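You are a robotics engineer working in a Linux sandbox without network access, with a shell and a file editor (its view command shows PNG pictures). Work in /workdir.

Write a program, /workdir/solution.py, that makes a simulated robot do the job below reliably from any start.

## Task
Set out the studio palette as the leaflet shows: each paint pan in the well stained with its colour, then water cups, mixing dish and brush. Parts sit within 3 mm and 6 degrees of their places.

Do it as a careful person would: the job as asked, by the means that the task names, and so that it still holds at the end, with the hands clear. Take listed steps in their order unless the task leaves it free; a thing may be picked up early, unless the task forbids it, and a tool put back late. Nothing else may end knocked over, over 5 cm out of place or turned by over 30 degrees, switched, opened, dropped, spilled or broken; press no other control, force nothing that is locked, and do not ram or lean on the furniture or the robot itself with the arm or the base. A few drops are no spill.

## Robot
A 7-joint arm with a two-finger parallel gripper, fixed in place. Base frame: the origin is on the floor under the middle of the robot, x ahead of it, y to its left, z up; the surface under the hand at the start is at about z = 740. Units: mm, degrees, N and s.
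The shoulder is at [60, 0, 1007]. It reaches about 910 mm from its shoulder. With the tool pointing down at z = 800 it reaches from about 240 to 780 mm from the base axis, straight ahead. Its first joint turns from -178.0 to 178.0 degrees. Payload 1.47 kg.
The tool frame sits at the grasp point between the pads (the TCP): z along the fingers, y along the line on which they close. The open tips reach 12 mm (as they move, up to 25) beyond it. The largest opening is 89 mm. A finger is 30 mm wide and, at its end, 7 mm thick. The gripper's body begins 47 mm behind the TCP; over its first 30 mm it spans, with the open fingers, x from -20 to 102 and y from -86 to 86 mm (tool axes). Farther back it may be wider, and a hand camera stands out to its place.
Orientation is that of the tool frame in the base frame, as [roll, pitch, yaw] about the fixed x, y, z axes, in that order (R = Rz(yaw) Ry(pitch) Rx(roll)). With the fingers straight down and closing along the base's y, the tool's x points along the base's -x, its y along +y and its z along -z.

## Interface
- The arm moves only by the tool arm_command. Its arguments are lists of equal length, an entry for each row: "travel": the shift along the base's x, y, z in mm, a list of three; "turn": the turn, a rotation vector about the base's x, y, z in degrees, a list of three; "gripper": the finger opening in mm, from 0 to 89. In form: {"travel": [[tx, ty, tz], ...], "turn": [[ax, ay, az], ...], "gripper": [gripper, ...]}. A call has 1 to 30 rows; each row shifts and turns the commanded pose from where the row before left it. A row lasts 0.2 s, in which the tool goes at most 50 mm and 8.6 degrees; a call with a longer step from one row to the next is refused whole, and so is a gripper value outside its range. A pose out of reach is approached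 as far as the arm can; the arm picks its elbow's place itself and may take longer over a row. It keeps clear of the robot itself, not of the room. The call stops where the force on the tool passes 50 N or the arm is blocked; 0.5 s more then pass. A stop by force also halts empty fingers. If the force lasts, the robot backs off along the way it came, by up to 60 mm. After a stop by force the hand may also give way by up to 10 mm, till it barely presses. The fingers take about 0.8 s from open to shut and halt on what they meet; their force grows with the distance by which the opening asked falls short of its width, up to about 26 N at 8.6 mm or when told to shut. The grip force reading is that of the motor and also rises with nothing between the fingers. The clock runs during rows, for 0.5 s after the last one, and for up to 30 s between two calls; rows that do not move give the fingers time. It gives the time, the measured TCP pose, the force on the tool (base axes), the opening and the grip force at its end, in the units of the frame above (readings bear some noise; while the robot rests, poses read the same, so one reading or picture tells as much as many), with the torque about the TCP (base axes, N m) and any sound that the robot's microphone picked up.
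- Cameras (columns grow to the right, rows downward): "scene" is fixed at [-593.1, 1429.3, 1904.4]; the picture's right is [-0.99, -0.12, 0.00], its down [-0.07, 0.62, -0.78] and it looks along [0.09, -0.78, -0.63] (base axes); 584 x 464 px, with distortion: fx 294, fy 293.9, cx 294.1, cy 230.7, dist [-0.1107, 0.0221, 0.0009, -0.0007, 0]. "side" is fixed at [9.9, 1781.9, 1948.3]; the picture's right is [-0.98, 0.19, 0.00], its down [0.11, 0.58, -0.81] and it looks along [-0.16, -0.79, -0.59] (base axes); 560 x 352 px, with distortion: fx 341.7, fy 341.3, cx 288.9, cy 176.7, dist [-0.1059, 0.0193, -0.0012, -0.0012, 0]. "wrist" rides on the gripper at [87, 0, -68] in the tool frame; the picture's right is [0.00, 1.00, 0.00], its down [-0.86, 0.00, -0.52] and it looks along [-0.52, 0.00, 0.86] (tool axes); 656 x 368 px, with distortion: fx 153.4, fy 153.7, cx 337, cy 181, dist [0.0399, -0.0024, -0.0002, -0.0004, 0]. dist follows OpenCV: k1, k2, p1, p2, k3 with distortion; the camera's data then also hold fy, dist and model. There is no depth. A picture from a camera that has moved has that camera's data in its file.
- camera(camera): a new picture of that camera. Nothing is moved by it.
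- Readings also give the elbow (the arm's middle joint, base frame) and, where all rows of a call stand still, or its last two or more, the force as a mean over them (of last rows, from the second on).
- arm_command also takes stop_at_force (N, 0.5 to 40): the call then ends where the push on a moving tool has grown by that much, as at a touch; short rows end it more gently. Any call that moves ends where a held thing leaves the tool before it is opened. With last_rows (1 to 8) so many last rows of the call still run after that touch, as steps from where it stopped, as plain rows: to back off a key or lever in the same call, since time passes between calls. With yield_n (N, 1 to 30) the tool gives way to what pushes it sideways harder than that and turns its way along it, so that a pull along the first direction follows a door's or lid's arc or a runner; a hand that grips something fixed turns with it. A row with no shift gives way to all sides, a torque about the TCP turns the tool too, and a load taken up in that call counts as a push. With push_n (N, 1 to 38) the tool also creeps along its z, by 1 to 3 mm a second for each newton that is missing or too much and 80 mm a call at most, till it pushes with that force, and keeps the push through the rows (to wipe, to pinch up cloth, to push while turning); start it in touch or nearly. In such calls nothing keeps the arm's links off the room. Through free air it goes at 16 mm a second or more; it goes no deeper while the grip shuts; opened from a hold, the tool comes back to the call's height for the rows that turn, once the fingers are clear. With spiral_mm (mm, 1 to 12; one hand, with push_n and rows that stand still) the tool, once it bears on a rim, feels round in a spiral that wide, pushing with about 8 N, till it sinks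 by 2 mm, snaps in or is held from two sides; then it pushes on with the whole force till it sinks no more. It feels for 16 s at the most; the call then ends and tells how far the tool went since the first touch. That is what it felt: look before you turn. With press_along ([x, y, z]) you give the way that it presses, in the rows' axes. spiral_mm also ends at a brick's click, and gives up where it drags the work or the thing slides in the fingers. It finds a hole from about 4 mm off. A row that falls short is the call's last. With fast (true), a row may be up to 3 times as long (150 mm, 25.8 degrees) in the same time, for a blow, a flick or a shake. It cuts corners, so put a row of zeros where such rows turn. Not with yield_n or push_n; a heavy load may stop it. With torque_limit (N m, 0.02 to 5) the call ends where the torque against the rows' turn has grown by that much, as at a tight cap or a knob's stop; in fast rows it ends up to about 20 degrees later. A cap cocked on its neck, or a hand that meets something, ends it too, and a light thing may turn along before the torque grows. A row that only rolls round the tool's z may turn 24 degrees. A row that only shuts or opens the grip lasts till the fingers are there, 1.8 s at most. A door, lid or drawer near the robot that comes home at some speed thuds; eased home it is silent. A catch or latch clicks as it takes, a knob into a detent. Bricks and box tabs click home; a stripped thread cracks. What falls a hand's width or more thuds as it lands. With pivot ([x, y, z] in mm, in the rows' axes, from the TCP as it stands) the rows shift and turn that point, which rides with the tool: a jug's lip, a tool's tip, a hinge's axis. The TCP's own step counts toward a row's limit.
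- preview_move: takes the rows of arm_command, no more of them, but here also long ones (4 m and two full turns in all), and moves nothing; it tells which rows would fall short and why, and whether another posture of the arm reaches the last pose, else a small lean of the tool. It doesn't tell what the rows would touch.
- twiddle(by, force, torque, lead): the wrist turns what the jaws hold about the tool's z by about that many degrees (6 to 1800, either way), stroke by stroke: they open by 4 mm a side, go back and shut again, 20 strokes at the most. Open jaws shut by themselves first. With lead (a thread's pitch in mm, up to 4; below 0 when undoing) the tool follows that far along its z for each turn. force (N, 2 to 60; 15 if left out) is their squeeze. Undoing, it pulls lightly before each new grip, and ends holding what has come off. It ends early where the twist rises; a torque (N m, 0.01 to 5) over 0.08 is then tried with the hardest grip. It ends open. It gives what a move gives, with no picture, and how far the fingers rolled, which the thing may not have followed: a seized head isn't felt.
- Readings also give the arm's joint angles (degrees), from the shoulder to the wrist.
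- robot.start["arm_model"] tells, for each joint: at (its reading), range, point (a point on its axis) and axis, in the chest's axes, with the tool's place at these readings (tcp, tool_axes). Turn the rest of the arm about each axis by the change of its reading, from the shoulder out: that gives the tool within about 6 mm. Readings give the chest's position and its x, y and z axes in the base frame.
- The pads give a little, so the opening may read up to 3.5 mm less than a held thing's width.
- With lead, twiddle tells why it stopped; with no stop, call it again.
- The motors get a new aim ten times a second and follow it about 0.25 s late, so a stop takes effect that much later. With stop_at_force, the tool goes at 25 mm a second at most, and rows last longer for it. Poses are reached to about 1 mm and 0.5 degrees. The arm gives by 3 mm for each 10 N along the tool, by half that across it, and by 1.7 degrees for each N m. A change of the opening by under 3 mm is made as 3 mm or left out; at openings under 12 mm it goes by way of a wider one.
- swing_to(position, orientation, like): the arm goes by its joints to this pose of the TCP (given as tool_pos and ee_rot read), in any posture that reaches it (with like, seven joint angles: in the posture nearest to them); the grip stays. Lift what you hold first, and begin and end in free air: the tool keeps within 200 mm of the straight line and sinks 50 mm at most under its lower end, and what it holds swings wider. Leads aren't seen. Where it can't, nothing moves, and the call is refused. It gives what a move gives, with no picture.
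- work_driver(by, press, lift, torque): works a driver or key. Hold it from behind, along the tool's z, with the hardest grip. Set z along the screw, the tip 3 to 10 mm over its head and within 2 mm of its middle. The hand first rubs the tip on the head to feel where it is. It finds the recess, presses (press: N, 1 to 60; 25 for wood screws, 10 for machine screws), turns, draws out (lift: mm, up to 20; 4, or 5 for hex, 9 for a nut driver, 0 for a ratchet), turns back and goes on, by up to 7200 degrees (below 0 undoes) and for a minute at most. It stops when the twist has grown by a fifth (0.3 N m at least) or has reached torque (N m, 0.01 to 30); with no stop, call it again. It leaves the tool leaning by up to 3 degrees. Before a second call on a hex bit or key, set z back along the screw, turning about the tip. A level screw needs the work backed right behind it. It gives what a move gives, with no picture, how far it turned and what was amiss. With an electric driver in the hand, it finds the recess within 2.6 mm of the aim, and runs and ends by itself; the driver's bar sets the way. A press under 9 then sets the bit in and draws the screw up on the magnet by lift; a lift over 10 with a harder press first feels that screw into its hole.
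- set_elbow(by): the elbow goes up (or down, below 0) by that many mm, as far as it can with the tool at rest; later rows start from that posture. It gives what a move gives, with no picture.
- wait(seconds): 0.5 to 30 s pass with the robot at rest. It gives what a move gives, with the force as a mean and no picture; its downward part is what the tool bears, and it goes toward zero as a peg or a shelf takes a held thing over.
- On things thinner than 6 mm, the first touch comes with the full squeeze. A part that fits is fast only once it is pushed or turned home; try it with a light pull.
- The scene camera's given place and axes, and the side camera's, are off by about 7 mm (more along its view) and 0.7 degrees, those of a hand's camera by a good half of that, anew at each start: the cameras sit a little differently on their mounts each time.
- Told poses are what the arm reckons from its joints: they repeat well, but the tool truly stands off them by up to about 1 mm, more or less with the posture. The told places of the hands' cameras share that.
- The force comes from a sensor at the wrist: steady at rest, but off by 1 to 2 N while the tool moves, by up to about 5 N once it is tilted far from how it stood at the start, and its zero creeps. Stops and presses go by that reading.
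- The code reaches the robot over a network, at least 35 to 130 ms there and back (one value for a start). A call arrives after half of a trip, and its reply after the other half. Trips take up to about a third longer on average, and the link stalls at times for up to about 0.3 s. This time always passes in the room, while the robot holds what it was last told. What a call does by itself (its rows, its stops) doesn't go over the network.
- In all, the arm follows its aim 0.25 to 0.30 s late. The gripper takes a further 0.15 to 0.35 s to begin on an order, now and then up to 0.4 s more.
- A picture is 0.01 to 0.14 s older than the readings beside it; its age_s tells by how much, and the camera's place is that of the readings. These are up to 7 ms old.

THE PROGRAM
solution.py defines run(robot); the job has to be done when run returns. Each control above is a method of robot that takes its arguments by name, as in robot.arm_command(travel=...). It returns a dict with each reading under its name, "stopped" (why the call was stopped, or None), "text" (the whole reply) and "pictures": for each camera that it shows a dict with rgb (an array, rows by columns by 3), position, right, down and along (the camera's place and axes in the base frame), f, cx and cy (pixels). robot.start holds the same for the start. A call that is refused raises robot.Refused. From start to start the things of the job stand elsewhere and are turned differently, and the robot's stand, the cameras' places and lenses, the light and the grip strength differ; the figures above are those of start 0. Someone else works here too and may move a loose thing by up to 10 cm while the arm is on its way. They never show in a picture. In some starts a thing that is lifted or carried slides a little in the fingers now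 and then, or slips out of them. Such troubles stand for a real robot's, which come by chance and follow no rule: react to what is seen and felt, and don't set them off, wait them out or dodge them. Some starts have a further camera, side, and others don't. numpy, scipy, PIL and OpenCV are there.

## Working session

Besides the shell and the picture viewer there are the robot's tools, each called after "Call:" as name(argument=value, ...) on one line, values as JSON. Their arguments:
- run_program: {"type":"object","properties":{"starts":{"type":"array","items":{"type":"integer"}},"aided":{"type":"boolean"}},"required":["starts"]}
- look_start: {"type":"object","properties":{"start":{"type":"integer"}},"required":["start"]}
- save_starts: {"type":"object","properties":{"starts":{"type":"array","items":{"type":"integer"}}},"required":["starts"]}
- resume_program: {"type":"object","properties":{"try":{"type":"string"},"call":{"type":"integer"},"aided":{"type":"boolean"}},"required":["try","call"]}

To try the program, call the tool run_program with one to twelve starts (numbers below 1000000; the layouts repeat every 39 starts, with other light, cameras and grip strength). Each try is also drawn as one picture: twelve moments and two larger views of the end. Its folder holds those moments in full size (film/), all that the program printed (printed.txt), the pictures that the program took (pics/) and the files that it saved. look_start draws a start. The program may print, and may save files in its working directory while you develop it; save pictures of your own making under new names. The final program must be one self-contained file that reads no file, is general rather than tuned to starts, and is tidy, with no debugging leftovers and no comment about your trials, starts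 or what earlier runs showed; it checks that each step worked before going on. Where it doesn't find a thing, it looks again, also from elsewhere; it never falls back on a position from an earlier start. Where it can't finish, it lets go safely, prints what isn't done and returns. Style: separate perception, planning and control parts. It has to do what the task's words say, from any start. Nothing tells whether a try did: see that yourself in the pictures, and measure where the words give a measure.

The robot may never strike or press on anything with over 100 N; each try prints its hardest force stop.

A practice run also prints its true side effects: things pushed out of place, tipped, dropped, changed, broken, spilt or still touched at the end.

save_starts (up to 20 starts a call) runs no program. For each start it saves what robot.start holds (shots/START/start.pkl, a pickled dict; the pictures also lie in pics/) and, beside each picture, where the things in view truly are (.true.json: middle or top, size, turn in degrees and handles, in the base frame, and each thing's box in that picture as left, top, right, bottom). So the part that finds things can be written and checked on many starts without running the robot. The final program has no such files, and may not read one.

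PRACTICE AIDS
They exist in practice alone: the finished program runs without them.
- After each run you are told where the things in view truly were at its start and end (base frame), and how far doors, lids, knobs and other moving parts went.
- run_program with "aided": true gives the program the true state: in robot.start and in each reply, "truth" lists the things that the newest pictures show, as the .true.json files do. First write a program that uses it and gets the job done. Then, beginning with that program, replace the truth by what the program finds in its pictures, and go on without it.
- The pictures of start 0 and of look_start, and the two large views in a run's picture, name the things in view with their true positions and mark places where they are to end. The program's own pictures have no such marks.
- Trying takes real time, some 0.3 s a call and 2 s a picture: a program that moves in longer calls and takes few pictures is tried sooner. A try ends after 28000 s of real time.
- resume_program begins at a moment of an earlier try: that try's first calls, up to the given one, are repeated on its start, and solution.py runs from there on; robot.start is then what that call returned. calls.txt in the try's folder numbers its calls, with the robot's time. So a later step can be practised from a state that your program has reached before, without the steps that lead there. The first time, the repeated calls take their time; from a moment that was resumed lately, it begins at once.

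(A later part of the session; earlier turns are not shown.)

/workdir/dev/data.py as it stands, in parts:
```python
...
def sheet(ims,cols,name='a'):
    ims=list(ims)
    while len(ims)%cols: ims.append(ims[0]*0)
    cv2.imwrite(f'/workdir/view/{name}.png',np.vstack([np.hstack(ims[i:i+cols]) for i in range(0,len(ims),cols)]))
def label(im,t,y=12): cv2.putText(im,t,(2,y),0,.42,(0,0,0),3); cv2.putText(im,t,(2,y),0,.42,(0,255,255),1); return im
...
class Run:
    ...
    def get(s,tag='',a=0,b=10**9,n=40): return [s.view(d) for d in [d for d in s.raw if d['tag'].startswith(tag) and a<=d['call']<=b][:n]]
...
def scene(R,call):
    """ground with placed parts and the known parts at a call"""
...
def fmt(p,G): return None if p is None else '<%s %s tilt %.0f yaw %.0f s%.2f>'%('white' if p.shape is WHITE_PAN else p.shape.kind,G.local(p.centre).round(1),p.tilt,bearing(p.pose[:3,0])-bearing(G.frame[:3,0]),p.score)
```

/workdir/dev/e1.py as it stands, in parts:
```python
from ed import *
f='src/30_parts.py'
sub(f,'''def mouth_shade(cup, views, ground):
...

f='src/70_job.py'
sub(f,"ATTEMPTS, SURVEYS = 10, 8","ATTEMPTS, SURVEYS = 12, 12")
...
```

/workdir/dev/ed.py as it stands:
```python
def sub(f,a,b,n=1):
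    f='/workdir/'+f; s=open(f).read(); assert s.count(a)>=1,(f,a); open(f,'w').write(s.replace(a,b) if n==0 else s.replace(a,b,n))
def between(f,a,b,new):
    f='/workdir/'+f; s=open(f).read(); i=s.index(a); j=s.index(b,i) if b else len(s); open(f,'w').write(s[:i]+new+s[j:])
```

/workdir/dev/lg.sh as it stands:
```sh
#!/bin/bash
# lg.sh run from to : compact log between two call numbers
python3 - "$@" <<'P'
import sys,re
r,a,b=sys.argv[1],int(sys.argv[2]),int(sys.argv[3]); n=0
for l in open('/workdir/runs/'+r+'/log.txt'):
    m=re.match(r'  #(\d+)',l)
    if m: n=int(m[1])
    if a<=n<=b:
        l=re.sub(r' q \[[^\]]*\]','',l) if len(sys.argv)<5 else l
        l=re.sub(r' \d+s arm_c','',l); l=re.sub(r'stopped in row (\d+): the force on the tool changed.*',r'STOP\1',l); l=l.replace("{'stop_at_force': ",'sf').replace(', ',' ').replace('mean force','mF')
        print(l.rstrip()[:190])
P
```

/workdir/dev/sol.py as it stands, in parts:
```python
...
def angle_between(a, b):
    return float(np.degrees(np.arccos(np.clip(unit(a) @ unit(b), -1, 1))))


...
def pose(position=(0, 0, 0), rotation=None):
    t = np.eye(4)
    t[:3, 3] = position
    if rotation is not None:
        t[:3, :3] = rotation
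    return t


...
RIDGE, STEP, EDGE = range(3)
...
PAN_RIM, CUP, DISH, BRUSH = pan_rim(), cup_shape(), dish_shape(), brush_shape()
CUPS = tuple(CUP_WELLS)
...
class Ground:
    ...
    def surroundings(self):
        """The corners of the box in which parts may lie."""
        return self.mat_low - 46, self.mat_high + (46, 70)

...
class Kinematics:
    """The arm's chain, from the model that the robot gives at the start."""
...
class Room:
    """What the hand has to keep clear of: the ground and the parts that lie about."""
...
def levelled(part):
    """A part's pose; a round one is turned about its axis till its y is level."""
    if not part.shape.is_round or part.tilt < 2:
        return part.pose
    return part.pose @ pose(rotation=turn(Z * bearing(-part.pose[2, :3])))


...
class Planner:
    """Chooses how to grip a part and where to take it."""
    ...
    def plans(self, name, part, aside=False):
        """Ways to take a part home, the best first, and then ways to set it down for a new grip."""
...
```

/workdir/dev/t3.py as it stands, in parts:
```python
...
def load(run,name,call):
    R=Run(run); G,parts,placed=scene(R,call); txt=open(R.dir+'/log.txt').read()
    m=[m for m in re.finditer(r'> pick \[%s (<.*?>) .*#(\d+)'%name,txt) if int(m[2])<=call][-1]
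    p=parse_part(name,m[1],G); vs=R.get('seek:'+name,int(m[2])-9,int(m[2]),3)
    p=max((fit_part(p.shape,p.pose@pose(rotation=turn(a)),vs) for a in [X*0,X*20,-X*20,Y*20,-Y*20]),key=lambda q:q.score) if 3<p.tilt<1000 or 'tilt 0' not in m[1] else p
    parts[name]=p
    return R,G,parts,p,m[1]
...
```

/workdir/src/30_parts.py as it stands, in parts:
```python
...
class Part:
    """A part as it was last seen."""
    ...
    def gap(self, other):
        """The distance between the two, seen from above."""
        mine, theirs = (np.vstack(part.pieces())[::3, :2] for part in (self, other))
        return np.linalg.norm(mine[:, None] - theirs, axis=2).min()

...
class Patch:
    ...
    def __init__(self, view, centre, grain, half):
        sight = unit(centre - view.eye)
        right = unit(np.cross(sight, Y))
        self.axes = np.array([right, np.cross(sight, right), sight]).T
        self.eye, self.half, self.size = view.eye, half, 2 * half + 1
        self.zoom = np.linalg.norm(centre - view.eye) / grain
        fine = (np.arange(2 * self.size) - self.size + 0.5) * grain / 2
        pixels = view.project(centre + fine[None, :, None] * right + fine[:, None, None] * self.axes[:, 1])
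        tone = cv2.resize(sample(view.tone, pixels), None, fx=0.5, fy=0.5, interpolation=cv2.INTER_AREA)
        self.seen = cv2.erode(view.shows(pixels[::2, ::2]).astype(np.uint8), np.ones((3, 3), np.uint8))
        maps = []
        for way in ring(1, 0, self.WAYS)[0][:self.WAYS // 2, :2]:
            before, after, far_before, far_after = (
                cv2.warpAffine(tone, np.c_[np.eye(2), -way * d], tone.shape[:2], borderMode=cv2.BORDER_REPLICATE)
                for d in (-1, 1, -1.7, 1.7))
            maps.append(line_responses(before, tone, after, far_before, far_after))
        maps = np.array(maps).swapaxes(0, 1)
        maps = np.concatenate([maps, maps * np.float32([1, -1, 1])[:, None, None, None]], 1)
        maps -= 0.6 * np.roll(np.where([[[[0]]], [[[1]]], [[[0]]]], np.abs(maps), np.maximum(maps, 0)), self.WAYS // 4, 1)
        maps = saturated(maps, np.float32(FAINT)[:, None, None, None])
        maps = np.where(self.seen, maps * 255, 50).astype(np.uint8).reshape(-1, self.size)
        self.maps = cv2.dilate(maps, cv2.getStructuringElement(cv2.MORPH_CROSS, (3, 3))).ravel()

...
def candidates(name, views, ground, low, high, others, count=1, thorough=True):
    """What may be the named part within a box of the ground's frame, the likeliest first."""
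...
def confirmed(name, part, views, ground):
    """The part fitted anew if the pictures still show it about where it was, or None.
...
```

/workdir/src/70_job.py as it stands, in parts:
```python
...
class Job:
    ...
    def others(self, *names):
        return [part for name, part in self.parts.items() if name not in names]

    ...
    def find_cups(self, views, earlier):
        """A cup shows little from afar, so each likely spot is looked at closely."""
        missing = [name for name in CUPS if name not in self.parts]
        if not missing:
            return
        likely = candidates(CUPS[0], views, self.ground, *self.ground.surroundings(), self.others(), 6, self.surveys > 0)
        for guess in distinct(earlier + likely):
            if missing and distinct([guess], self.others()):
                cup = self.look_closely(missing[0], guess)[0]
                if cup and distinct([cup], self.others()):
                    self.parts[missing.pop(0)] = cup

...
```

```bash
cd /workdir/dev && export OMP_NUM_THREADS=1 && cat > e2.py <<'E'
from ed import *
f='src/30_parts.py'
sub(f,'''        maps -= 0.6 * np.roll(np.where([[[[0]]], [[[1]]], [[[0]]]], np.abs(maps), np.maximum(maps, 0)), self.WAYS // 4, 1)
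''','''        crosswise = np.roll(maps, self.WAYS // 4, 1)
        crosswise[STEP] = np.abs(crosswise[STEP])
        maps -= 0.6 * np.maximum(crosswise, 0)
''')
f='src/70_job.py'
sub(f,'''        likely = candidates(CUPS[0], views, self.ground, *self.ground.surroundings(), self.others(), 6, self.surveys > 0)
''','''        low, high = self.ground.surroundings()
        likely = candidates(CUPS[0], views, self.ground, low, high, self.others(), 6, self.surveys > 0)
''')
E
python3 e2.py && cd .. && dev/build.sh log.py trace.py && cd dev && cat > t49.py <<'E'
from data import *
st=pickle.load(open(glob.glob('/workdir/shots/*/start.pkl')[0],'rb')); K=Kinematics(st)
for name,a,b,loc in (('020_start43',840,845,(0.9,104.8)),('020_start97',1463,1468,(-3.5,-44.7))):
    R=Run(name); G,parts,placed=scene(R,a); vs=R.get('',a,b); others=[p for n,p in parts.items() if n!='brush']
    p=candidates('brush',vs,G,np.array(loc)-10,np.array(loc)+10,[])[0]; p=Part(p.shape,levelled(p),p.score); print(fmt(p,G),(p.pose[:3,2]@G.frame[:3,:3]).round(2))
    t0=time.time()
    for pl in itertools.islice(Planner(K,Room(G,others)).plans('brush',p),4): print('  ',round(pl.cost,1),pl.grip[:3,3].round(1),pl.slack,pl.home is not None,angle_between((p.pose@pl.grip)[:3,2],-Z))
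    print(time.time()-t0,{n:round(parts[n].gap(p),1) for n in placed if parts[n].gap(p)<12})
# cups
import pickle
for tag in 'ab':
    cur=None
    for name,a,b,P,s,ok in pickle.load(open('/tmp/lying_%s.pkl'%tag,'rb')):
        if not cur or cur.name!=name: cur=Run(name)
        G,parts,placed=scene(cur,a); vs=cur.get('',a+1,b)[::-1]
        c=confirmed('first cup',Part(CUP,P,0.0),vs,G)
        if (c is not None)!=ok: print(name,a,ok,fmt(c,G))
E
python3 t49.py
```

```text
<brush [  0.8 104.8  -8.5] tilt 91 yaw 179 s0.66> [ 1.   -0.01 -0.02]
1.2489452362060547 {'black': np.float64(9.0), 'grey': np.float64(10.7), 'blue': np.float64(8.9), 'teal': np.float64(9.4), 'green': np.float64(11.6)}
<brush [ -3.3 -43.7  13.5] tilt 98 yaw 2 s0.38> [-0.99 -0.04 -0.14]
   2.6 [-21.7   0.  -22. ] 9.0 False 7.8979396064573075
   2.6 [-21.7   0.  -22. ] 9.0 False 7.8979396064573075
   3.7 [-23.7   0.  -22. ] 9.0 False 7.8979396064573075
   3.7 [-23.7   0.  -22. ] 9.0 False 7.8979396064573075
0.4747145175933838 {'mixing dish': np.float64(0.7), 'pink': np.float64(9.5), 'red': np.float64(4.9), 'yellow': np.float64(2.9), 'gold': np.float64(3.4), 'orange': np.float64(3.7), 'second cup': np.float64(0.9)}
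017_start29 507 False <cup [244.3 -90.1   6. ] tilt 90 yaw 95 s0.31>
019_start50 530 False <cup [314.1 151.4   4. ] tilt 0 yaw 45 s0.24>
019_start58 663 False <cup [247.6  58.3   6. ] tilt 90 yaw 183 s0.27>
020_start41 705 False <cup [188.7  62.6   6. ] tilt 90 yaw 85 s0.29>
020_start41 908 False <cup [228.4  21.5   6. ] tilt 90 yaw 73 s0.25>
020_start41 935 False <cup [228.2  21.8   6. ] tilt 90 yaw 73 s0.26>
020_start42 710 False <cup [134.   80.3  19.8] tilt 92 yaw -105 s0.35>
020_start42 737 False <cup [133.6  80.8  19. ] tilt 90 yaw -63 s0.28>
020_start45 735 False <cup [234.3 -79.3   6. ] tilt 90 yaw -107 s0.27>
020_start45 759 False <cup [234.3 -79.8   6. ] tilt 90 yaw 73 s0.31>
020_start97 83 False <cup [339.8 214.3  -5. ] tilt 90 yaw -0 s0.30>
020_start97 192 False <cup [340.3 214.3  -5. ] tilt 90 yaw 181 s0.30>
020_start97 1019 False <cup [210.2  22.8   6. ] tilt 90 yaw -49 s0.29>
020_start97 1076 False <cup [209.4  22.7   5.9] tilt 90 yaw -48 s0.30>
```

Call:
run_program(starts=[136,121,122,126,133,137,120,135])

```text
start 136: the program ran to its end; ended at 790 s after 632 calls; force stops 0; side effects: none; picture: runs/021_start136/film.png
truly, at the start (base frame, mm): green paint pan middle [437.0, -356.0, 748.0], turned 98.0 degrees; teal paint pan middle [385.0, -267.0, 759.0], turned -179.0 degrees; blue paint pan middle [499.0, -218.0, 759.0], turned 88.0 degrees; black paint pan middle [609.0, 174.0, 759.0], turned 65.0 degrees; grey paint pan middle [328.0, -355.0, 754.0], turned 169.0 degrees; brown paint pan middle [306.0, 294.0, 759.0], turned -117.0 degrees; purple paint pan middle [588.0, 273.0, 759.0], turned -172.0 degrees; pink paint pan middle [316.0, 410.0, 755.0], turned 63.0 degrees; red paint pan middle [270.0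, -167.0, 759.0], turned -164.0 degrees; orange paint pan middle [289.0, -230.0, 759.0], turned 9.0 degrees; gold paint pan middle [489.0, -287.0, 759.0], turned -69.0 degrees; yellow paint pan middle [438.0, 411.0, 755.0], turned 180.0 degrees; beige paint pan middle [376.0, 340.0, 759.0], turned 116.0 degrees; white paint pan middle [323.0, -171.0, 759.0], turned 4.0 degrees; mixing dish middle [500.0, 295.0, 766.0], turned -86.0 degrees; small water cup middle [658.0, -311.0, 759.0], turned 88.0 degrees
truly, at the end (base frame, mm): green paint pan middle [517.0, 122.0, 765.0], turned 90.0 degrees; teal paint pan middle [517.0, 76.0, 765.0], turned 90.0 degrees; blue paint pan middle [517.0, 30.0, 765.0], turned -90.0 degrees; black paint pan middle [517.0, -16.0, 765.0], turned 90.0 degrees; grey paint pan middle [517.0, -62.0, 765.0], turned -90.0 degrees; brown paint pan middle [468.0, -92.0, 765.0], turned 180.0 degrees; purple paint pan middle [422.0, -92.0, 765.0], turned 180.0 degrees; pink paint pan middle [373.0, -62.0, 765.0], turned 90.0 degrees; red paint pan middle [373.0, -16.0, 765.0], turned -90.0 degrees; orange paint pan middle [373.0, 30.0, 765.0], turned 90.0 degrees; gold paint pan middle [373.0, 76.0, 765.0], turned -90.0 degrees; yellow paint pan middle [373.0, 122.0, 765.0], turned 90.0 degrees; beige paint pan middle [422.0, 152.0, 765.0], turned 0.0 degrees; white paint pan middle [468.0, 152.0, 765.0], turned 0.0 degrees; mixing dish middle [445.0, 60.0, 772.0], turned -90.0 degrees; small water cup middle [421.0, -34.0, 774.0], turned 111.0 degrees
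The palette is set out.
1400s #632 short 2.6 white #222; take:mixing dish the part is not in the fingers #559

start 121: the program ran to its end; ended at 822 s after 660 calls; force stops 0; side effects: none; picture: runs/021_start121/film.png
truly, at the start (base frame, mm): green paint pan middle [383.0, -359.0, 754.0], turned -41.0 degrees; teal paint pan middle [478.0, -338.0, 759.0], turned 69.0 degrees; blue paint pan middle [435.0, -267.0, 759.0], turned 133.0 degrees; black paint pan middle [240.0, 201.0, 753.0], turned -14.0 degrees; grey paint pan middle [324.0, -253.0, 759.0], turned -177.0 degrees; brown paint pan middle [294.0, 268.0, 759.0], turned -177.0 degrees; purple paint pan middle [596.0, 196.0, 759.0], turned 107.0 degrees; pink paint pan middle [603.0, 304.0, 759.0], turned 63.0 degrees; red paint pan middle [571.0, -308.0, 759.0], turned 127.0 degrees; orange paint pan middle [281.0, -28.0, 759.0], turned -164.0 degrees; gold paint pan middle [498.0, -238.0, 759.0], turned -1.0 degrees; yellow paint pan middle [457.0, 421.0, 748.0], turned -91.0 degrees; beige paint pan middle [390.0, 297.0, 759.0], turned -99.0 degrees; white paint pan middle [394.0, -165.0, 759.0], turned 44.0 degrees; mixing dish middle [500.0, 295.0, 766.0], turned -86.0 degrees; small water cup middle [657.0, -150.0, 759.0], turned 86.0 degrees
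truly, at the end (base frame, mm): green paint pan middle [517.0, 122.0, 765.0], turned -90.0 degrees; teal paint pan middle [517.0, 76.0, 765.0], turned 90.0 degrees; blue paint pan middle [517.0, 30.0, 765.0], turned -91.0 degrees; black paint pan middle [517.0, -16.0, 765.0], turned 90.0 degrees; grey paint pan middle [517.0, -61.0, 765.0], turned -90.0 degrees; brown paint pan middle [468.0, -91.0, 765.0], turned -180.0 degrees; purple paint pan middle [422.0, -92.0, 765.0], turned 179.0 degrees; pink paint pan middle [373.0, -62.0, 765.0], turned 89.0 degrees; red paint pan middle [373.0, -15.0, 765.0], turned 90.0 degrees; orange paint pan middle [373.0, 30.0, 765.0], turned -90.0 degrees; gold paint pan middle [373.0, 76.0, 765.0], turned 90.0 degrees; yellow paint pan middle [373.0, 122.0, 765.0], turned 90.0 degrees; beige paint pan middle [422.0, 152.0, 765.0], turned 180.0 degrees; white paint pan middle [468.0, 152.0, 765.0], turned 0.0 degrees; mixing dish middle [445.0, 60.0, 772.0], turned -90.0 degrees; small water cup middle [421.0, -33.0, 774.0], turned 70.0 degrees
The palette is set out.
1515s #660 doubtful ['brush'] #652

start 122: the program ran to its end; ended at 905 s after 725 calls; force stops 0; side effects: none; picture: runs/021_start122/film.png
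truly, at the start (base frame, mm): green paint pan middle [541.0, 102.0, 748.0], turned -133.0 degrees; teal paint pan middle [390.0, 126.0, 759.0], turned -52.0 degrees; blue paint pan middle [518.0, 159.0, 759.0], turned 46.0 degrees; black paint pan middle [-42.0, 532.0, 759.0], turned -71.0 degrees; grey paint pan middle [589.0, 162.0, 755.0], turned -87.0 degrees; brown paint pan middle [204.0, 684.0, 759.0], turned 122.0 degrees; purple paint pan middle [270.0, 625.0, 759.0], turned -77.0 degrees; pink paint pan middle [105.0, 717.0, 759.0], turned 133.0 degrees; red paint pan middle [332.0, 131.0, 759.0], turned -51.0 degrees; orange paint pan middle [232.0, 233.0, 759.0], turned 59.0 degrees; gold paint pan middle [523.0, 266.0, 759.0], turned -13.0 degrees; yellow paint pan middle [30.0, 627.0, 759.0], turned 117.0 degrees; beige paint pan middle [91.0, 564.0, 759.0], turned 170.0 degrees; white paint pan middle [351.0, 190.0, 759.0], turned -78.0 degrees; mixing dish middle [145.0, 633.0, 766.0], turned -41.0 degrees; small water cup middle [536.0, 465.0, 759.0], turned -42.0 degrees
truly, at the end (base frame, mm): green paint pan middle [280.0, 523.0, 765.0], turned -45.0 degrees; teal paint pan middle [311.0, 490.0, 765.0], turned -45.0 degrees; blue paint pan middle [345.0, 458.0, 765.0], turned 134.0 degrees; black paint pan middle [377.0, 425.0, 765.0], turned -45.0 degrees; grey paint pan middle [410.0, 392.0, 765.0], turned 135.0 degrees; brown paint pan middle [396.0, 337.0, 765.0], turned -135.0 degrees; purple paint pan middle [364.0, 304.0, 765.0], turned 45.0 degrees; pink paint pan middle [308.0, 291.0, 765.0], turned -45.0 degrees; red paint pan middle [275.0, 323.0, 765.0], turned -45.0 degrees; orange paint pan middle [243.0, 356.0, 765.0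], turned 135.0 degrees; gold paint pan middle [210.0, 388.0, 765.0], turned -45.0 degrees; yellow paint pan middle [178.0, 421.0, 765.0], turned 135.0 degrees; beige paint pan middle [191.0, 477.0, 765.0], turned 45.0 degrees; mixing dish middle [273.0, 428.0, 772.0], turned -45.0 degrees; small water cup middle [356.0, 378.0, 774.0], turned -102.0 degrees; small water cup middle [321.0, 345.0, 774.0], turned 78.0 degrees
The palette is set out.
1563s #725 put_home:grey the arm was stopped on its way #108

start 126: the program ran to its end; ended at 725 s after 605 calls; force stops 0; side effects: none; picture: runs/021_start126/film.png
truly, at the start (base frame, mm): green paint pan middle [621.0, 81.0, 759.0], turned -149.0 degrees; teal paint pan middle [567.0, 31.0, 759.0], turned 120.0 degrees; blue paint pan middle [612.0, 205.0, 759.0], turned 53.0 degrees; black paint pan middle [340.0, 566.0, 759.0], turned 16.0 degrees; grey paint pan middle [500.0, 70.0, 759.0], turned -76.0 degrees; brown paint pan middle [215.0, 246.0, 759.0], turned 155.0 degrees; purple paint pan middle [146.0, 407.0, 759.0], turned 160.0 degrees; pink paint pan middle [-7.0, 500.0, 756.0], turned 20.0 degrees; red paint pan middle [333.0, 80.0, 753.0], turned 36.0 degrees; orange paint pan middle [255.0, 200.0, 759.0], turned 113.0 degrees; gold paint pan middle [541.0, 145.0, 759.0], turned 114.0 degrees; yellow paint pan middle [88.0, 550.0, 759.0], turned -40.0 degrees; beige paint pan middle [161.0, 499.0, 759.0], turned 122.0 degrees; white paint pan middle [751.0, 220.0, 748.0], turned -130.0 degrees; mixing dish middle [216.0, 562.0, 766.0], turned -41.0 degrees; small water cup middle [552.0, 232.0, 768.0], turned -138.0 degrees
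truly, at the end (base frame, mm): green paint pan middle [350.0, 452.0, 765.0], turned 136.0 degrees; teal paint pan middle [383.0, 419.0, 765.0], turned 135.0 degrees; blue paint pan middle [416.0, 387.0, 765.0], turned 135.0 degrees; black paint pan middle [448.0, 354.0, 765.0], turned 135.0 degrees; grey paint pan middle [480.0, 322.0, 765.0], turned -45.0 degrees; brown paint pan middle [467.0, 266.0, 765.0], turned -135.0 degrees; purple paint pan middle [434.0, 234.0, 765.0], turned -135.0 degrees; pink paint pan middle [378.0, 220.0, 765.0], turned -45.0 degrees; red paint pan middle [346.0, 252.0, 765.0], turned 135.0 degrees; orange paint pan middle [313.0, 285.0, 765.0], turned 135.0 degrees; gold paint pan middle [281.0, 318.0, 765.0], turned 135.0 degrees; yellow paint pan middle [248.0, 350.0, 765.0], turned -44.0 degrees; beige paint pan middle [261.0, 406.0, 765.0], turned 45.0 degrees; mixing dish middle [343.0, 357.0, 772.0], turned -45.0 degrees; small water cup middle [427.0, 307.0, 774.0], turned -49.0 degrees; small water cup middle [393.0, 274.0, 774.0], turned -3.0 degrees
The palette is set out.
1328s #605

start 133: the program ran to its end; ended at 815 s after 645 calls; force stops 0; side effects: none; picture: runs/021_start133/film.png
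truly, at the start (base frame, mm): green paint pan middle [690.0, 148.0, 759.0], turned 93.0 degrees; teal paint pan middle [525.0, 141.0, 759.0], turned -89.0 degrees; blue paint pan middle [608.0, 79.0, 759.0], turned -135.0 degrees; black paint pan middle [188.0, 488.0, 759.0], turned 110.0 degrees; grey paint pan middle [540.0, 47.0, 759.0], turned -46.0 degrees; brown paint pan middle [154.0, 383.0, 759.0], turned 17.0 degrees; purple paint pan middle [320.0, 201.0, 759.0], turned -6.0 degrees; pink paint pan middle [17.0, 525.0, 755.0], turned 45.0 degrees; red paint pan middle [614.0, 387.0, 759.0], turned -166.0 degrees; orange paint pan middle [592.0, 299.0, 759.0], turned 50.0 degrees; gold paint pan middle [605.0, 223.0, 759.0], turned 91.0 degrees; yellow paint pan middle [126.0, 661.0, 753.0], turned 137.0 degrees; beige paint pan middle [149.0, 552.0, 759.0], turned 58.0 degrees; white paint pan middle [670.0, 260.0, 759.0], turned -30.0 degrees; mixing dish middle [251.0, 598.0, 766.0], turned -41.0 degrees; small water cup middle [694.0, 376.0, 759.0], turned 133.0 degrees
truly, at the end (base frame, mm): green paint pan middle [385.0, 487.0, 765.0], turned -45.0 degrees; teal paint pan middle [418.0, 454.0, 765.0], turned 135.0 degrees; blue paint pan middle [451.0, 422.0, 765.0], turned -45.0 degrees; black paint pan middle [483.0, 390.0, 765.0], turned 135.0 degrees; grey paint pan middle [516.0, 358.0, 765.0], turned 135.0 degrees; brown paint pan middle [502.0, 302.0, 765.0], turned 45.0 degrees; purple paint pan middle [469.0, 269.0, 765.0], turned 45.0 degrees; pink paint pan middle [414.0, 255.0, 765.0], turned -45.0 degrees; red paint pan middle [381.0, 288.0, 765.0], turned 135.0 degrees; orange paint pan middle [349.0, 320.0, 765.0], turned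 135.0 degrees; gold paint pan middle [316.0, 353.0, 765.0], turned 135.0 degrees; yellow paint pan middle [284.0, 386.0, 765.0], turned 135.0 degrees; beige paint pan middle [297.0, 441.0, 765.0], turned 45.0 degrees; white paint pan middle [330.0, 473.0, 765.0], turned 45.0 degrees; mixing dish middle [379.0, 392.0, 772.0], turned -45.0 degrees; small water cup middle [428.0, 309.0, 774.0], turned 11.0 degrees
The palette is set out.
1486s #645 set_down:yellow the arm was stopped on its way #306

start 137: the program ran to its end; ended at 922 s after 744 calls; force stops 0; side effects: none; picture: runs/021_start137/film.png
truly, at the start (base frame, mm): green paint pan middle [506.0, 206.0, 759.0], turned 131.0 degrees; teal paint pan middle [426.0, 91.0, 759.0], turned -52.0 degrees; blue paint pan middle [626.0, 124.0, 754.0], turned -140.0 degrees; black paint pan middle [144.0, 273.0, 748.0], turned 44.0 degrees; grey paint pan middle [530.0, 66.0, 759.0], turned 154.0 degrees; brown paint pan middle [73.0, 465.0, 759.0], turned -17.0 degrees; purple paint pan middle [75.0, 363.0, 757.0], turned 1.0 degrees; pink paint pan middle [301.0, 625.0, 759.0], turned -169.0 degrees; red paint pan middle [241.0, 228.0, 759.0], turned 45.0 degrees; orange paint pan middle [657.0, 299.0, 755.0], turned -84.0 degrees; gold paint pan middle [548.0, 162.0, 759.0], turned -168.0 degrees; yellow paint pan middle [57.0, 565.0, 759.0], turned -49.0 degrees; beige paint pan middle [101.0, 521.0, 759.0], turned -54.0 degrees; white paint pan middle [445.0, 225.0, 759.0], turned -149.0 degrees; mixing dish middle [180.0, 598.0, 766.0], turned -41.0 degrees; small water cup middle [523.0, 397.0, 768.0], turned 52.0 degrees
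truly, at the end (base frame, mm): green paint pan middle [315.0, 488.0, 765.0], turned 135.0 degrees; teal paint pan middle [347.0, 454.0, 765.0], turned -45.0 degrees; blue paint pan middle [380.0, 423.0, 765.0], turned -45.0 degrees; black paint pan middle [412.0, 390.0, 765.0], turned 135.0 degrees; grey paint pan middle [445.0, 357.0, 765.0], turned -45.0 degrees; brown paint pan middle [431.0, 302.0, 765.0], turned -135.0 degrees; purple paint pan middle [399.0, 269.0, 765.0], turned 45.0 degrees; pink paint pan middle [343.0, 255.0, 765.0], turned 135.0 degrees; red paint pan middle [311.0, 288.0, 765.0], turned -45.0 degrees; orange paint pan middle [278.0, 321.0, 765.0], turned -45.0 degrees; gold paint pan middle [246.0, 353.0, 765.0], turned 135.0 degrees; yellow paint pan middle [213.0, 386.0, 765.0], turned -45.0 degrees; beige paint pan middle [227.0, 441.0, 765.0], turned -135.0 degrees; white paint pan middle [259.0, 474.0, 765.0], turned -135.0 degrees; mixing dish middle [308.0, 392.0, 772.0], turned -45.0 degrees; small water cup middle [391.0, 342.0, 774.0], turned 156.0 degrees
The palette is set out.
1591s #744 take:second cup the fingers met something #477; survey missing [] #531; take:second cup the fingers met something #555; survey missing [] #609

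start 120: the program ran to its end; ended at 752 s after 593 calls; force stops 0; side effects: none; picture: runs/021_start120/film.png
truly, at the start (base frame, mm): green paint pan middle [564.0, 233.0, 759.0], turned 66.0 degrees; teal paint pan middle [461.0, 126.0, 759.0], turned -52.0 degrees; blue paint pan middle [515.0, 103.0, 759.0], turned -76.0 degrees; black paint pan middle [156.0, 495.0, 759.0], turned -159.0 degrees; grey paint pan middle [590.0, 92.0, 754.0], turned -19.0 degrees; brown paint pan middle [108.0, 448.0, 759.0], turned 36.0 degrees; purple paint pan middle [262.0, 265.0, 759.0], turned -100.0 degrees; pink paint pan middle [67.0, 531.0, 759.0], turned 64.0 degrees; red paint pan middle [650.0, 359.0, 759.0], turned -163.0 degrees; orange paint pan middle [297.0, 185.0, 753.0], turned 44.0 degrees; gold paint pan middle [624.0, 166.0, 759.0], turned 10.0 degrees; yellow paint pan middle [91.0, 636.0, 759.0], turned -136.0 degrees; beige paint pan middle [136.0, 556.0, 759.0], turned -54.0 degrees; white paint pan middle [523.0, 276.0, 759.0], turned -36.0 degrees; mixing dish middle [180.0, 660.0, 766.0], turned 150.0 degrees; small water cup middle [708.0, 208.0, 763.0], turned -147.0 degrees
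truly, at the end (base frame, mm): green paint pan middle [350.0, 523.0, 765.0], turned -45.0 degrees; teal paint pan middle [383.0, 490.0, 765.0], turned -45.0 degrees; blue paint pan middle [415.0, 457.0, 765.0], turned 135.0 degrees; black paint pan middle [447.0, 425.0, 765.0], turned -45.0 degrees; grey paint pan middle [481.0, 392.0, 765.0], turned 135.0 degrees; brown paint pan middle [467.0, 336.0, 765.0], turned 45.0 degrees; purple paint pan middle [434.0, 305.0, 765.0], turned 45.0 degrees; pink paint pan middle [378.0, 291.0, 765.0], turned -45.0 degrees; red paint pan middle [347.0, 323.0, 765.0], turned 135.0 degrees; orange paint pan middle [313.0, 356.0, 765.0], turned 135.0 degrees; gold paint pan middle [281.0, 388.0, 765.0], turned -45.0 degrees; yellow paint pan middle [248.0, 421.0, 765.0], turned 135.0 degrees; beige paint pan middle [262.0, 477.0, 765.0], turned -135.0 degrees; white paint pan middle [295.0, 509.0, 765.0], turned 45.0 degrees; mixing dish middle [343.0, 428.0, 772.0], turned 135.0 degrees; small water cup middle [393.0, 345.0, 774.0], turned 121.0 degrees
The palette is set out.
1377s #593

start 135: the program ran to its end; ended at 869 s after 670 calls; force stops 0; side effects: none; picture: runs/021_start135/film.png
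truly, at the start (base frame, mm): green paint pan middle [616.0, 54.0, 759.0], turned 18.0 degrees; teal paint pan middle [693.0, 32.0, 753.0], turned -38.0 degrees; blue paint pan middle [721.0, 90.0, 757.0], turned -96.0 degrees; black paint pan middle [182.0, 276.0, 759.0], turned -152.0 degrees; grey paint pan middle [542.0, 39.0, 759.0], turned 5.0 degrees; brown paint pan middle [117.0, 394.0, 759.0], turned 101.0 degrees; purple paint pan middle [414.0, 482.0, 759.0], turned 164.0 degrees; pink paint pan middle [203.0, 402.0, 759.0], turned 175.0 degrees; red paint pan middle [581.0, 153.0, 759.0], turned 42.0 degrees; orange paint pan middle [379.0, 55.0, 756.0], turned -28.0 degrees; gold paint pan middle [648.0, 110.0, 759.0], turned 153.0 degrees; yellow paint pan middle [147.0, 593.0, 754.0], turned 36.0 degrees; white paint pan middle [270.0, 161.0, 755.0], turned 75.0 degrees; mixing dish middle [251.0, 527.0, 766.0], turned -41.0 degrees; small water cup middle [660.0, 262.0, 768.0], turned 165.0 degrees; small water cup middle [489.0, -66.0, 762.0], turned -32.0 degrees
truly, at the end (base frame, mm): green paint pan middle [385.0, 416.0, 765.0], turned -45.0 degrees; teal paint pan middle [418.0, 384.0, 765.0], turned -45.0 degrees; blue paint pan middle [451.0, 352.0, 765.0], turned 135.0 degrees; black paint pan middle [483.0, 319.0, 765.0], turned -45.0 degrees; grey paint pan middle [515.0, 286.0, 765.0], turned 135.0 degrees; brown paint pan middle [502.0, 231.0, 765.0], turned 45.0 degrees; purple paint pan middle [470.0, 198.0, 765.0], turned -135.0 degrees; pink paint pan middle [414.0, 185.0, 765.0], turned 135.0 degrees; red paint pan middle [382.0, 217.0, 765.0], turned 135.0 degrees; orange paint pan middle [349.0, 250.0, 765.0], turned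 -45.0 degrees; gold paint pan middle [316.0, 283.0, 765.0], turned 135.0 degrees; yellow paint pan middle [284.0, 315.0, 765.0], turned -44.0 degrees; beige paint pan middle [297.0, 370.0, 765.0], turned -135.0 degrees; white paint pan middle [330.0, 403.0, 765.0], turned 45.0 degrees; mixing dish middle [379.0, 322.0, 772.0], turned -45.0 degrees; small water cup middle [429.0, 238.0, 774.0], turned -166.0 degrees
The palette is set out.
1601s #670
```

```bash
cd /workdir/dev && export OMP_NUM_THREADS=1 && cat v2.py && python3 v2.py '021*'; ./lg.sh 021_start137 462 478 | grep -v "off \|palette_nearby\|lay_palette\|shot" | cut -c1-170;  ./lg.sh 021_start137 545 556 | grep -v "off \|palette_nearby\|lay_palette\|shot" | cut -c1-170; ./lg.sh 021_start137 610 660 | grep -v "^  #\|off \|palette_nearby\|lay_palette\|shot" | cut -c1-170
```

```text
from data import *
import sys
ims=[]
for R in runs(sys.argv[1]):
    vs=[R.view(d) for d in R.raw[-4:]]; P=R.P
    v=best_views(vs,carry(P,(64,0,20)),1,True)[0]; ims.append(label(crop(v,carry(P,(64,0,15)),40,4)[0],R.name))
    g=level_grid(P,(-160,-140),(160,115),8,1.)[::-1]; v=best_views(vs,carry(P,(0,-114,10)),1)[0]
    im=np.clip(v.flattened(level_grid(P,(-120,-170),(120,70),10.9,.75)[::-1])[0],0,255).astype(np.uint8)[:,:,::-1]; ims.append(np.ascontiguousarray(im))
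sheet(ims,4)
<<<< sits_right True first cup [<cup [64.3 23.2 10.0] tilt 0 yaw 0 s0.39>] [0.9 0.  0. ]
<<< is_home True
<< bring_home True
< set_out None
> set_out [second cup] #462 1136s
>> bring_home [second cup] #462 1136s
<<< clear_the_way False
>>> seek [second cup <cup [412.8 126.9 -5.0] tilt 90 yaw 84 s0.41>] #462 1136s
>>>> look_closely [second cup <cup [412.8 126.9 -5.0] tilt 90 yaw 84 s0.41>] #462 1136s
  #464 9  [712.3 165.3 817.2] [-179.8 7.9 114.6] F [0.2 -0.5 0.6] w 88.4 0.0
  #467 11  [689.6 151.6 818.0] [-179.8 -20.0 39.2] F [0.3 -0.5 0.4] w 88.4 0.1
  #470 12  [708.2 171.2 815.5] [-179.9 7.8 -35.7] F [0.4 -0.4 0.6] w 88.4 0.2
<<<<< confirmed <cup [412.9 126.6 -5.0] tilt 90 yaw 84 s0.42> best <cup [412.9 126.6 -5.0] tilt 90 yaw 84 s0.42>
<<<< look_closely [<cup [412.9 126.6 -5.0] tilt 90 yaw 84 s0.42> [V V V]]
<<< seek [<cup [412.9 126.6 -5.0] tilt 90 yaw 84 s0.42> [V V V]]
<<< is_home False
>>> pick [second cup <cup [412.9 126.6 -5.0] tilt 90 yaw -89 s0.42> [V V V]] #471 1147s
  #473 5  [718.8 158.9 810.0] [-179.8 15.0 -51.1] F [0.1 -0.6 0.4] w 46.4 0.0
>>>> take [<cup [413.0 126.6 -4.9] tilt 90 yaw -5 s0.42> [-18.0 0.0 4.8] 38.00] #474 1151s
  #475 1  [718.3 159.8 804.4] [-179.8 14.9 -51.1] F [-0.1 -0.7 1.0] w 46.4 0.1
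  #476 8 sf4} [716.3 162.7 788.2] [-179.8 14.9 -51.1] F [-0.3 -0.8 1.8] w 46.4 0.2 STOP6
  #477 1  [719.2 159.0 810.3] [-179.9 15.0 -51.1] F [0.2 -0.4 1.2] w 46.4 0.1
!!!! take TROUBLE the fingers met something
!!! pick TROUBLE the fingers met something
!! bring_home TROUBLE the fingers met something
>> free_the_hand [second cup] #477 1154s
<< free_the_hand None
>> survey [] #477 1154s
  #545 11  [689.4 151.6 818.9] [-179.7 -19.7 38.9] F [0.6 -1.0 0.6] w 88.8 0.1
  #548 11  [707.9 170.9 816.0] [180.0 7.8 -35.7] F [0.1 -1.2 1.2] w 88.8 0.0
<<<<< confirmed <cup [412.7 126.8 -5.0] tilt 90 yaw 84 s0.42> best <cup [412.7 126.8 -5.0] tilt 90 yaw 84 s0.42>
<<<< look_closely [<cup [412.7 126.8 -5.0] tilt 90 yaw 84 s0.42> [V V V]]
<<< seek [<cup [412.7 126.8 -5.0] tilt 90 yaw 84 s0.42> [V V V]]
<<< is_home False
>>> pick [second cup <cup [412.7 126.8 -5.0] tilt 90 yaw -2 s0.42> [V V V]] #549 1291s
  #551 5  [719.5 158.3 811.6] [-179.7 15.1 -50.8] F [0.6 -0.5 1.9] w 47.2 0.1
>>>> take [<cup [412.9 126.5 -5.0] tilt 90 yaw -5 s0.43> [-18.0 0.0 4.8] 38.00] #552 1298s
  #553 1  [718.2 159.9 802.7] [-179.9 15.1 -50.8] F [0.3 -1.0 0.6] w 47.2 0.0
  #554 8 sf4} [716.2 163.1 788.3] [-179.8 15.0 -50.8] F [0.1 -0.5 1.1] w 47.2 0.2 STOP6
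  #555 1  [719.2 158.9 809.6] [-179.8 15.0 -50.8] F [0.3 -0.5 1.1] w 47.2 0.0
!!!! take TROUBLE the fingers met something
!!! pick TROUBLE the fingers met something
!! bring_home TROUBLE the fingers met something
>> free_the_hand [second cup] #555 1301s
<< free_the_hand None
>> survey [] #555 1301s
<<<<< confirmed <cup [412.9 126.9 -5.0] tilt 90 yaw -96 s0.43> best <cup [412.9 126.9 -5.0] tilt 90 yaw -96 s0.43>
<<<< look_closely [<cup [412.9 126.9 -5.0] tilt 90 yaw -96 s0.43> [V V V]]
<<< seek [<cup [412.9 126.9 -5.0] tilt 90 yaw -96 s0.43> [V V V]]
<<< is_home False
>>> pick [second cup <cup [412.9 126.9 -5.0] tilt 90 yaw 44 s0.43> [V V V]] #618 1427s
<<< pick None
<< bring_home False
>> bring_home [second cup] #618 1427s
<<< clear_the_way False
>>> seek [second cup <cup [412.9 126.9 -5.0] tilt 90 yaw 44 s0.43>] #618 1427s
>>>> look_closely [second cup <cup [412.9 126.9 -5.0] tilt 90 yaw 44 s0.43>] #618 1427s
<<<<< confirmed <cup [413.1 126.7 -5.0] tilt 90 yaw 85 s0.44> best <cup [413.1 126.7 -5.0] tilt 90 yaw 85 s0.44>
<<<< look_closely [<cup [413.1 126.7 -5.0] tilt 90 yaw 85 s0.44> [V V V]]
<<< seek [<cup [413.1 126.7 -5.0] tilt 90 yaw 85 s0.44> [V V V]]
<<< is_home False
>>> pick [second cup <cup [413.1 126.7 -5.0] tilt 90 yaw 10 s0.44> [V V V]] #627 1435s
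>>>> take [<cup [413.0 126.5 -5.0] tilt 90 yaw -3 s0.45> [-18.0 0.0 4.8] 38.00] #630 1441s
<<<< take None [-0.0 0.0 19.2]
<<< pick <plan 4.2 w38+9 tz[0.97 -0.0 -0.26] stage lean 55>
>>> set_down [second cup [512.9 167.1 783.6]] #634 1447s
<<< set_down None
<< bring_home False
>> bring_home [second cup] #640 1458s
<<< clear_the_way False
>>> seek [second cup <cup [290.6 -14.5 4.0] tilt 0 yaw -1 s0.00>] #640 1458s
>>>> look_closely [second cup <cup [290.6 -14.5 4.0] tilt 0 yaw -1 s0.00>] #640 1458s
<<<<< confirmed <cup [285.3 -15.2 4.0] tilt 0 yaw -1 s0.54> best <cup [285.3 -15.2 4.0] tilt 0 yaw -1 s0.54>
<<<< look_closely [<cup [285.3 -15.2 4.0] tilt 0 yaw -1 s0.54> [V V]]
<<< seek [<cup [285.3 -15.2 4.0] tilt 0 yaw -1 s0.54> [V V]]
<<< is_home False
>>> pick [second cup <cup [285.3 -15.2 4.0] tilt 0 yaw -1 s0.54> [V V]] #646 1465s
>>>> take [<cup [285.3 -15.2 4.0] tilt 0 yaw -1 s0.54> [0.0 0.0 26.6] 38.00] #649 1469s
<<<< take None [-0.1 0.0 26.2]
<<< pick <plan 0.5 w38+9 tz[0.0 0.0 -1.0] home>
>>> put_home [second cup <plan 0.5 w38+9 tz[0.0 0.0 -1.0] home>] #653 1476s
<<<< look V held [-0.1  0.  -0. ] p-0.0 | firm 0.35 slid 0.36 [ 0.1  0.1 -0.5] p-0.6
<<<< lower 0.14
```

View /workdir/view/a.png

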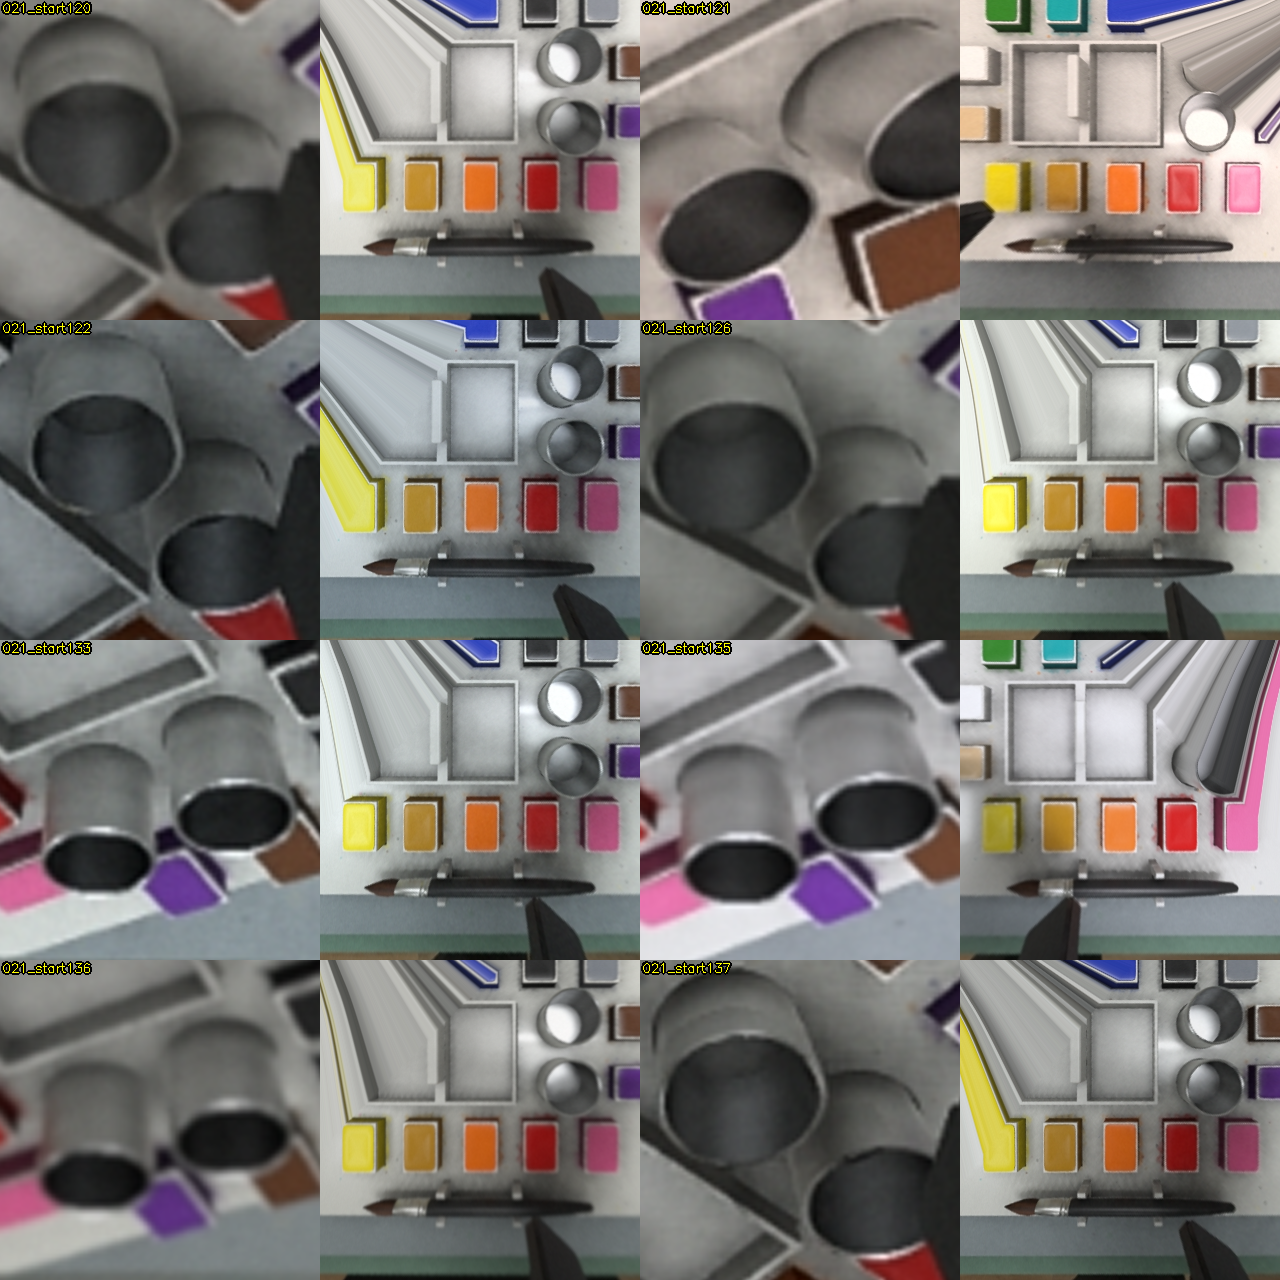

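```bash
cd /workdir/dev && export OMP_NUM_THREADS=1 && grep "#476 \|#554 \|#632 " ../runs/021_start137/log.txt | cut -c1-400; cat > t50.py <<'E'
from data import *
R=Run('021_start137'); ims=[]
for v in R.get('',463,475):
    ims.append(label(np.clip(v.rgb,0,255).astype(np.uint8)[:,:,::-1].copy(),'#%d'%v.call))
sheet(ims,2)
E
python3 t50.py; ls ../runs/021_start137/film | head -20
```

```text
  #476 1153s arm_c 8 {'stop_at_force': 4} [716.3, 162.7, 788.2] [-179.8, 14.9, -51.1] F [-0.3, -0.8, 1.8] w 46.4 0.2 q [15, 63, -12, 50, 25, 77, 52] stopped in row 6: the force on the tool changed by as much as was asked; the commanded pose now lies on the row's line, as far along as the tool got
  #554 1300s arm_c 8 {'stop_at_force': 4} [716.2, 163.1, 788.3] [-179.8, 15.0, -50.8] F [0.1, -0.5, 1.1] w 47.2 0.2 q [12, 63, -6, 50, 19, 76, 54] stopped in row 6: the force on the tool changed by as much as was asked; the commanded pose now lies on the row's line, as far along as the tool got
  #632 1444s arm_c 8 {'stop_at_force': 4} [713.9, 165.5, 777.6] [-179.9, 15.1, -50.3] F [-0.1, -1.0, 1.2] w 47.2 0.0 q [4, 63, 12, 51, 3, 73, 60] 
00_0s.png
01_23s.png
02_64s.png
03_114s.png
04_167s.png
05_210s.png
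06_290s.png
07_359s.png
08_500s.png
09_619s.png
10_838s.png
11_922s.png
```

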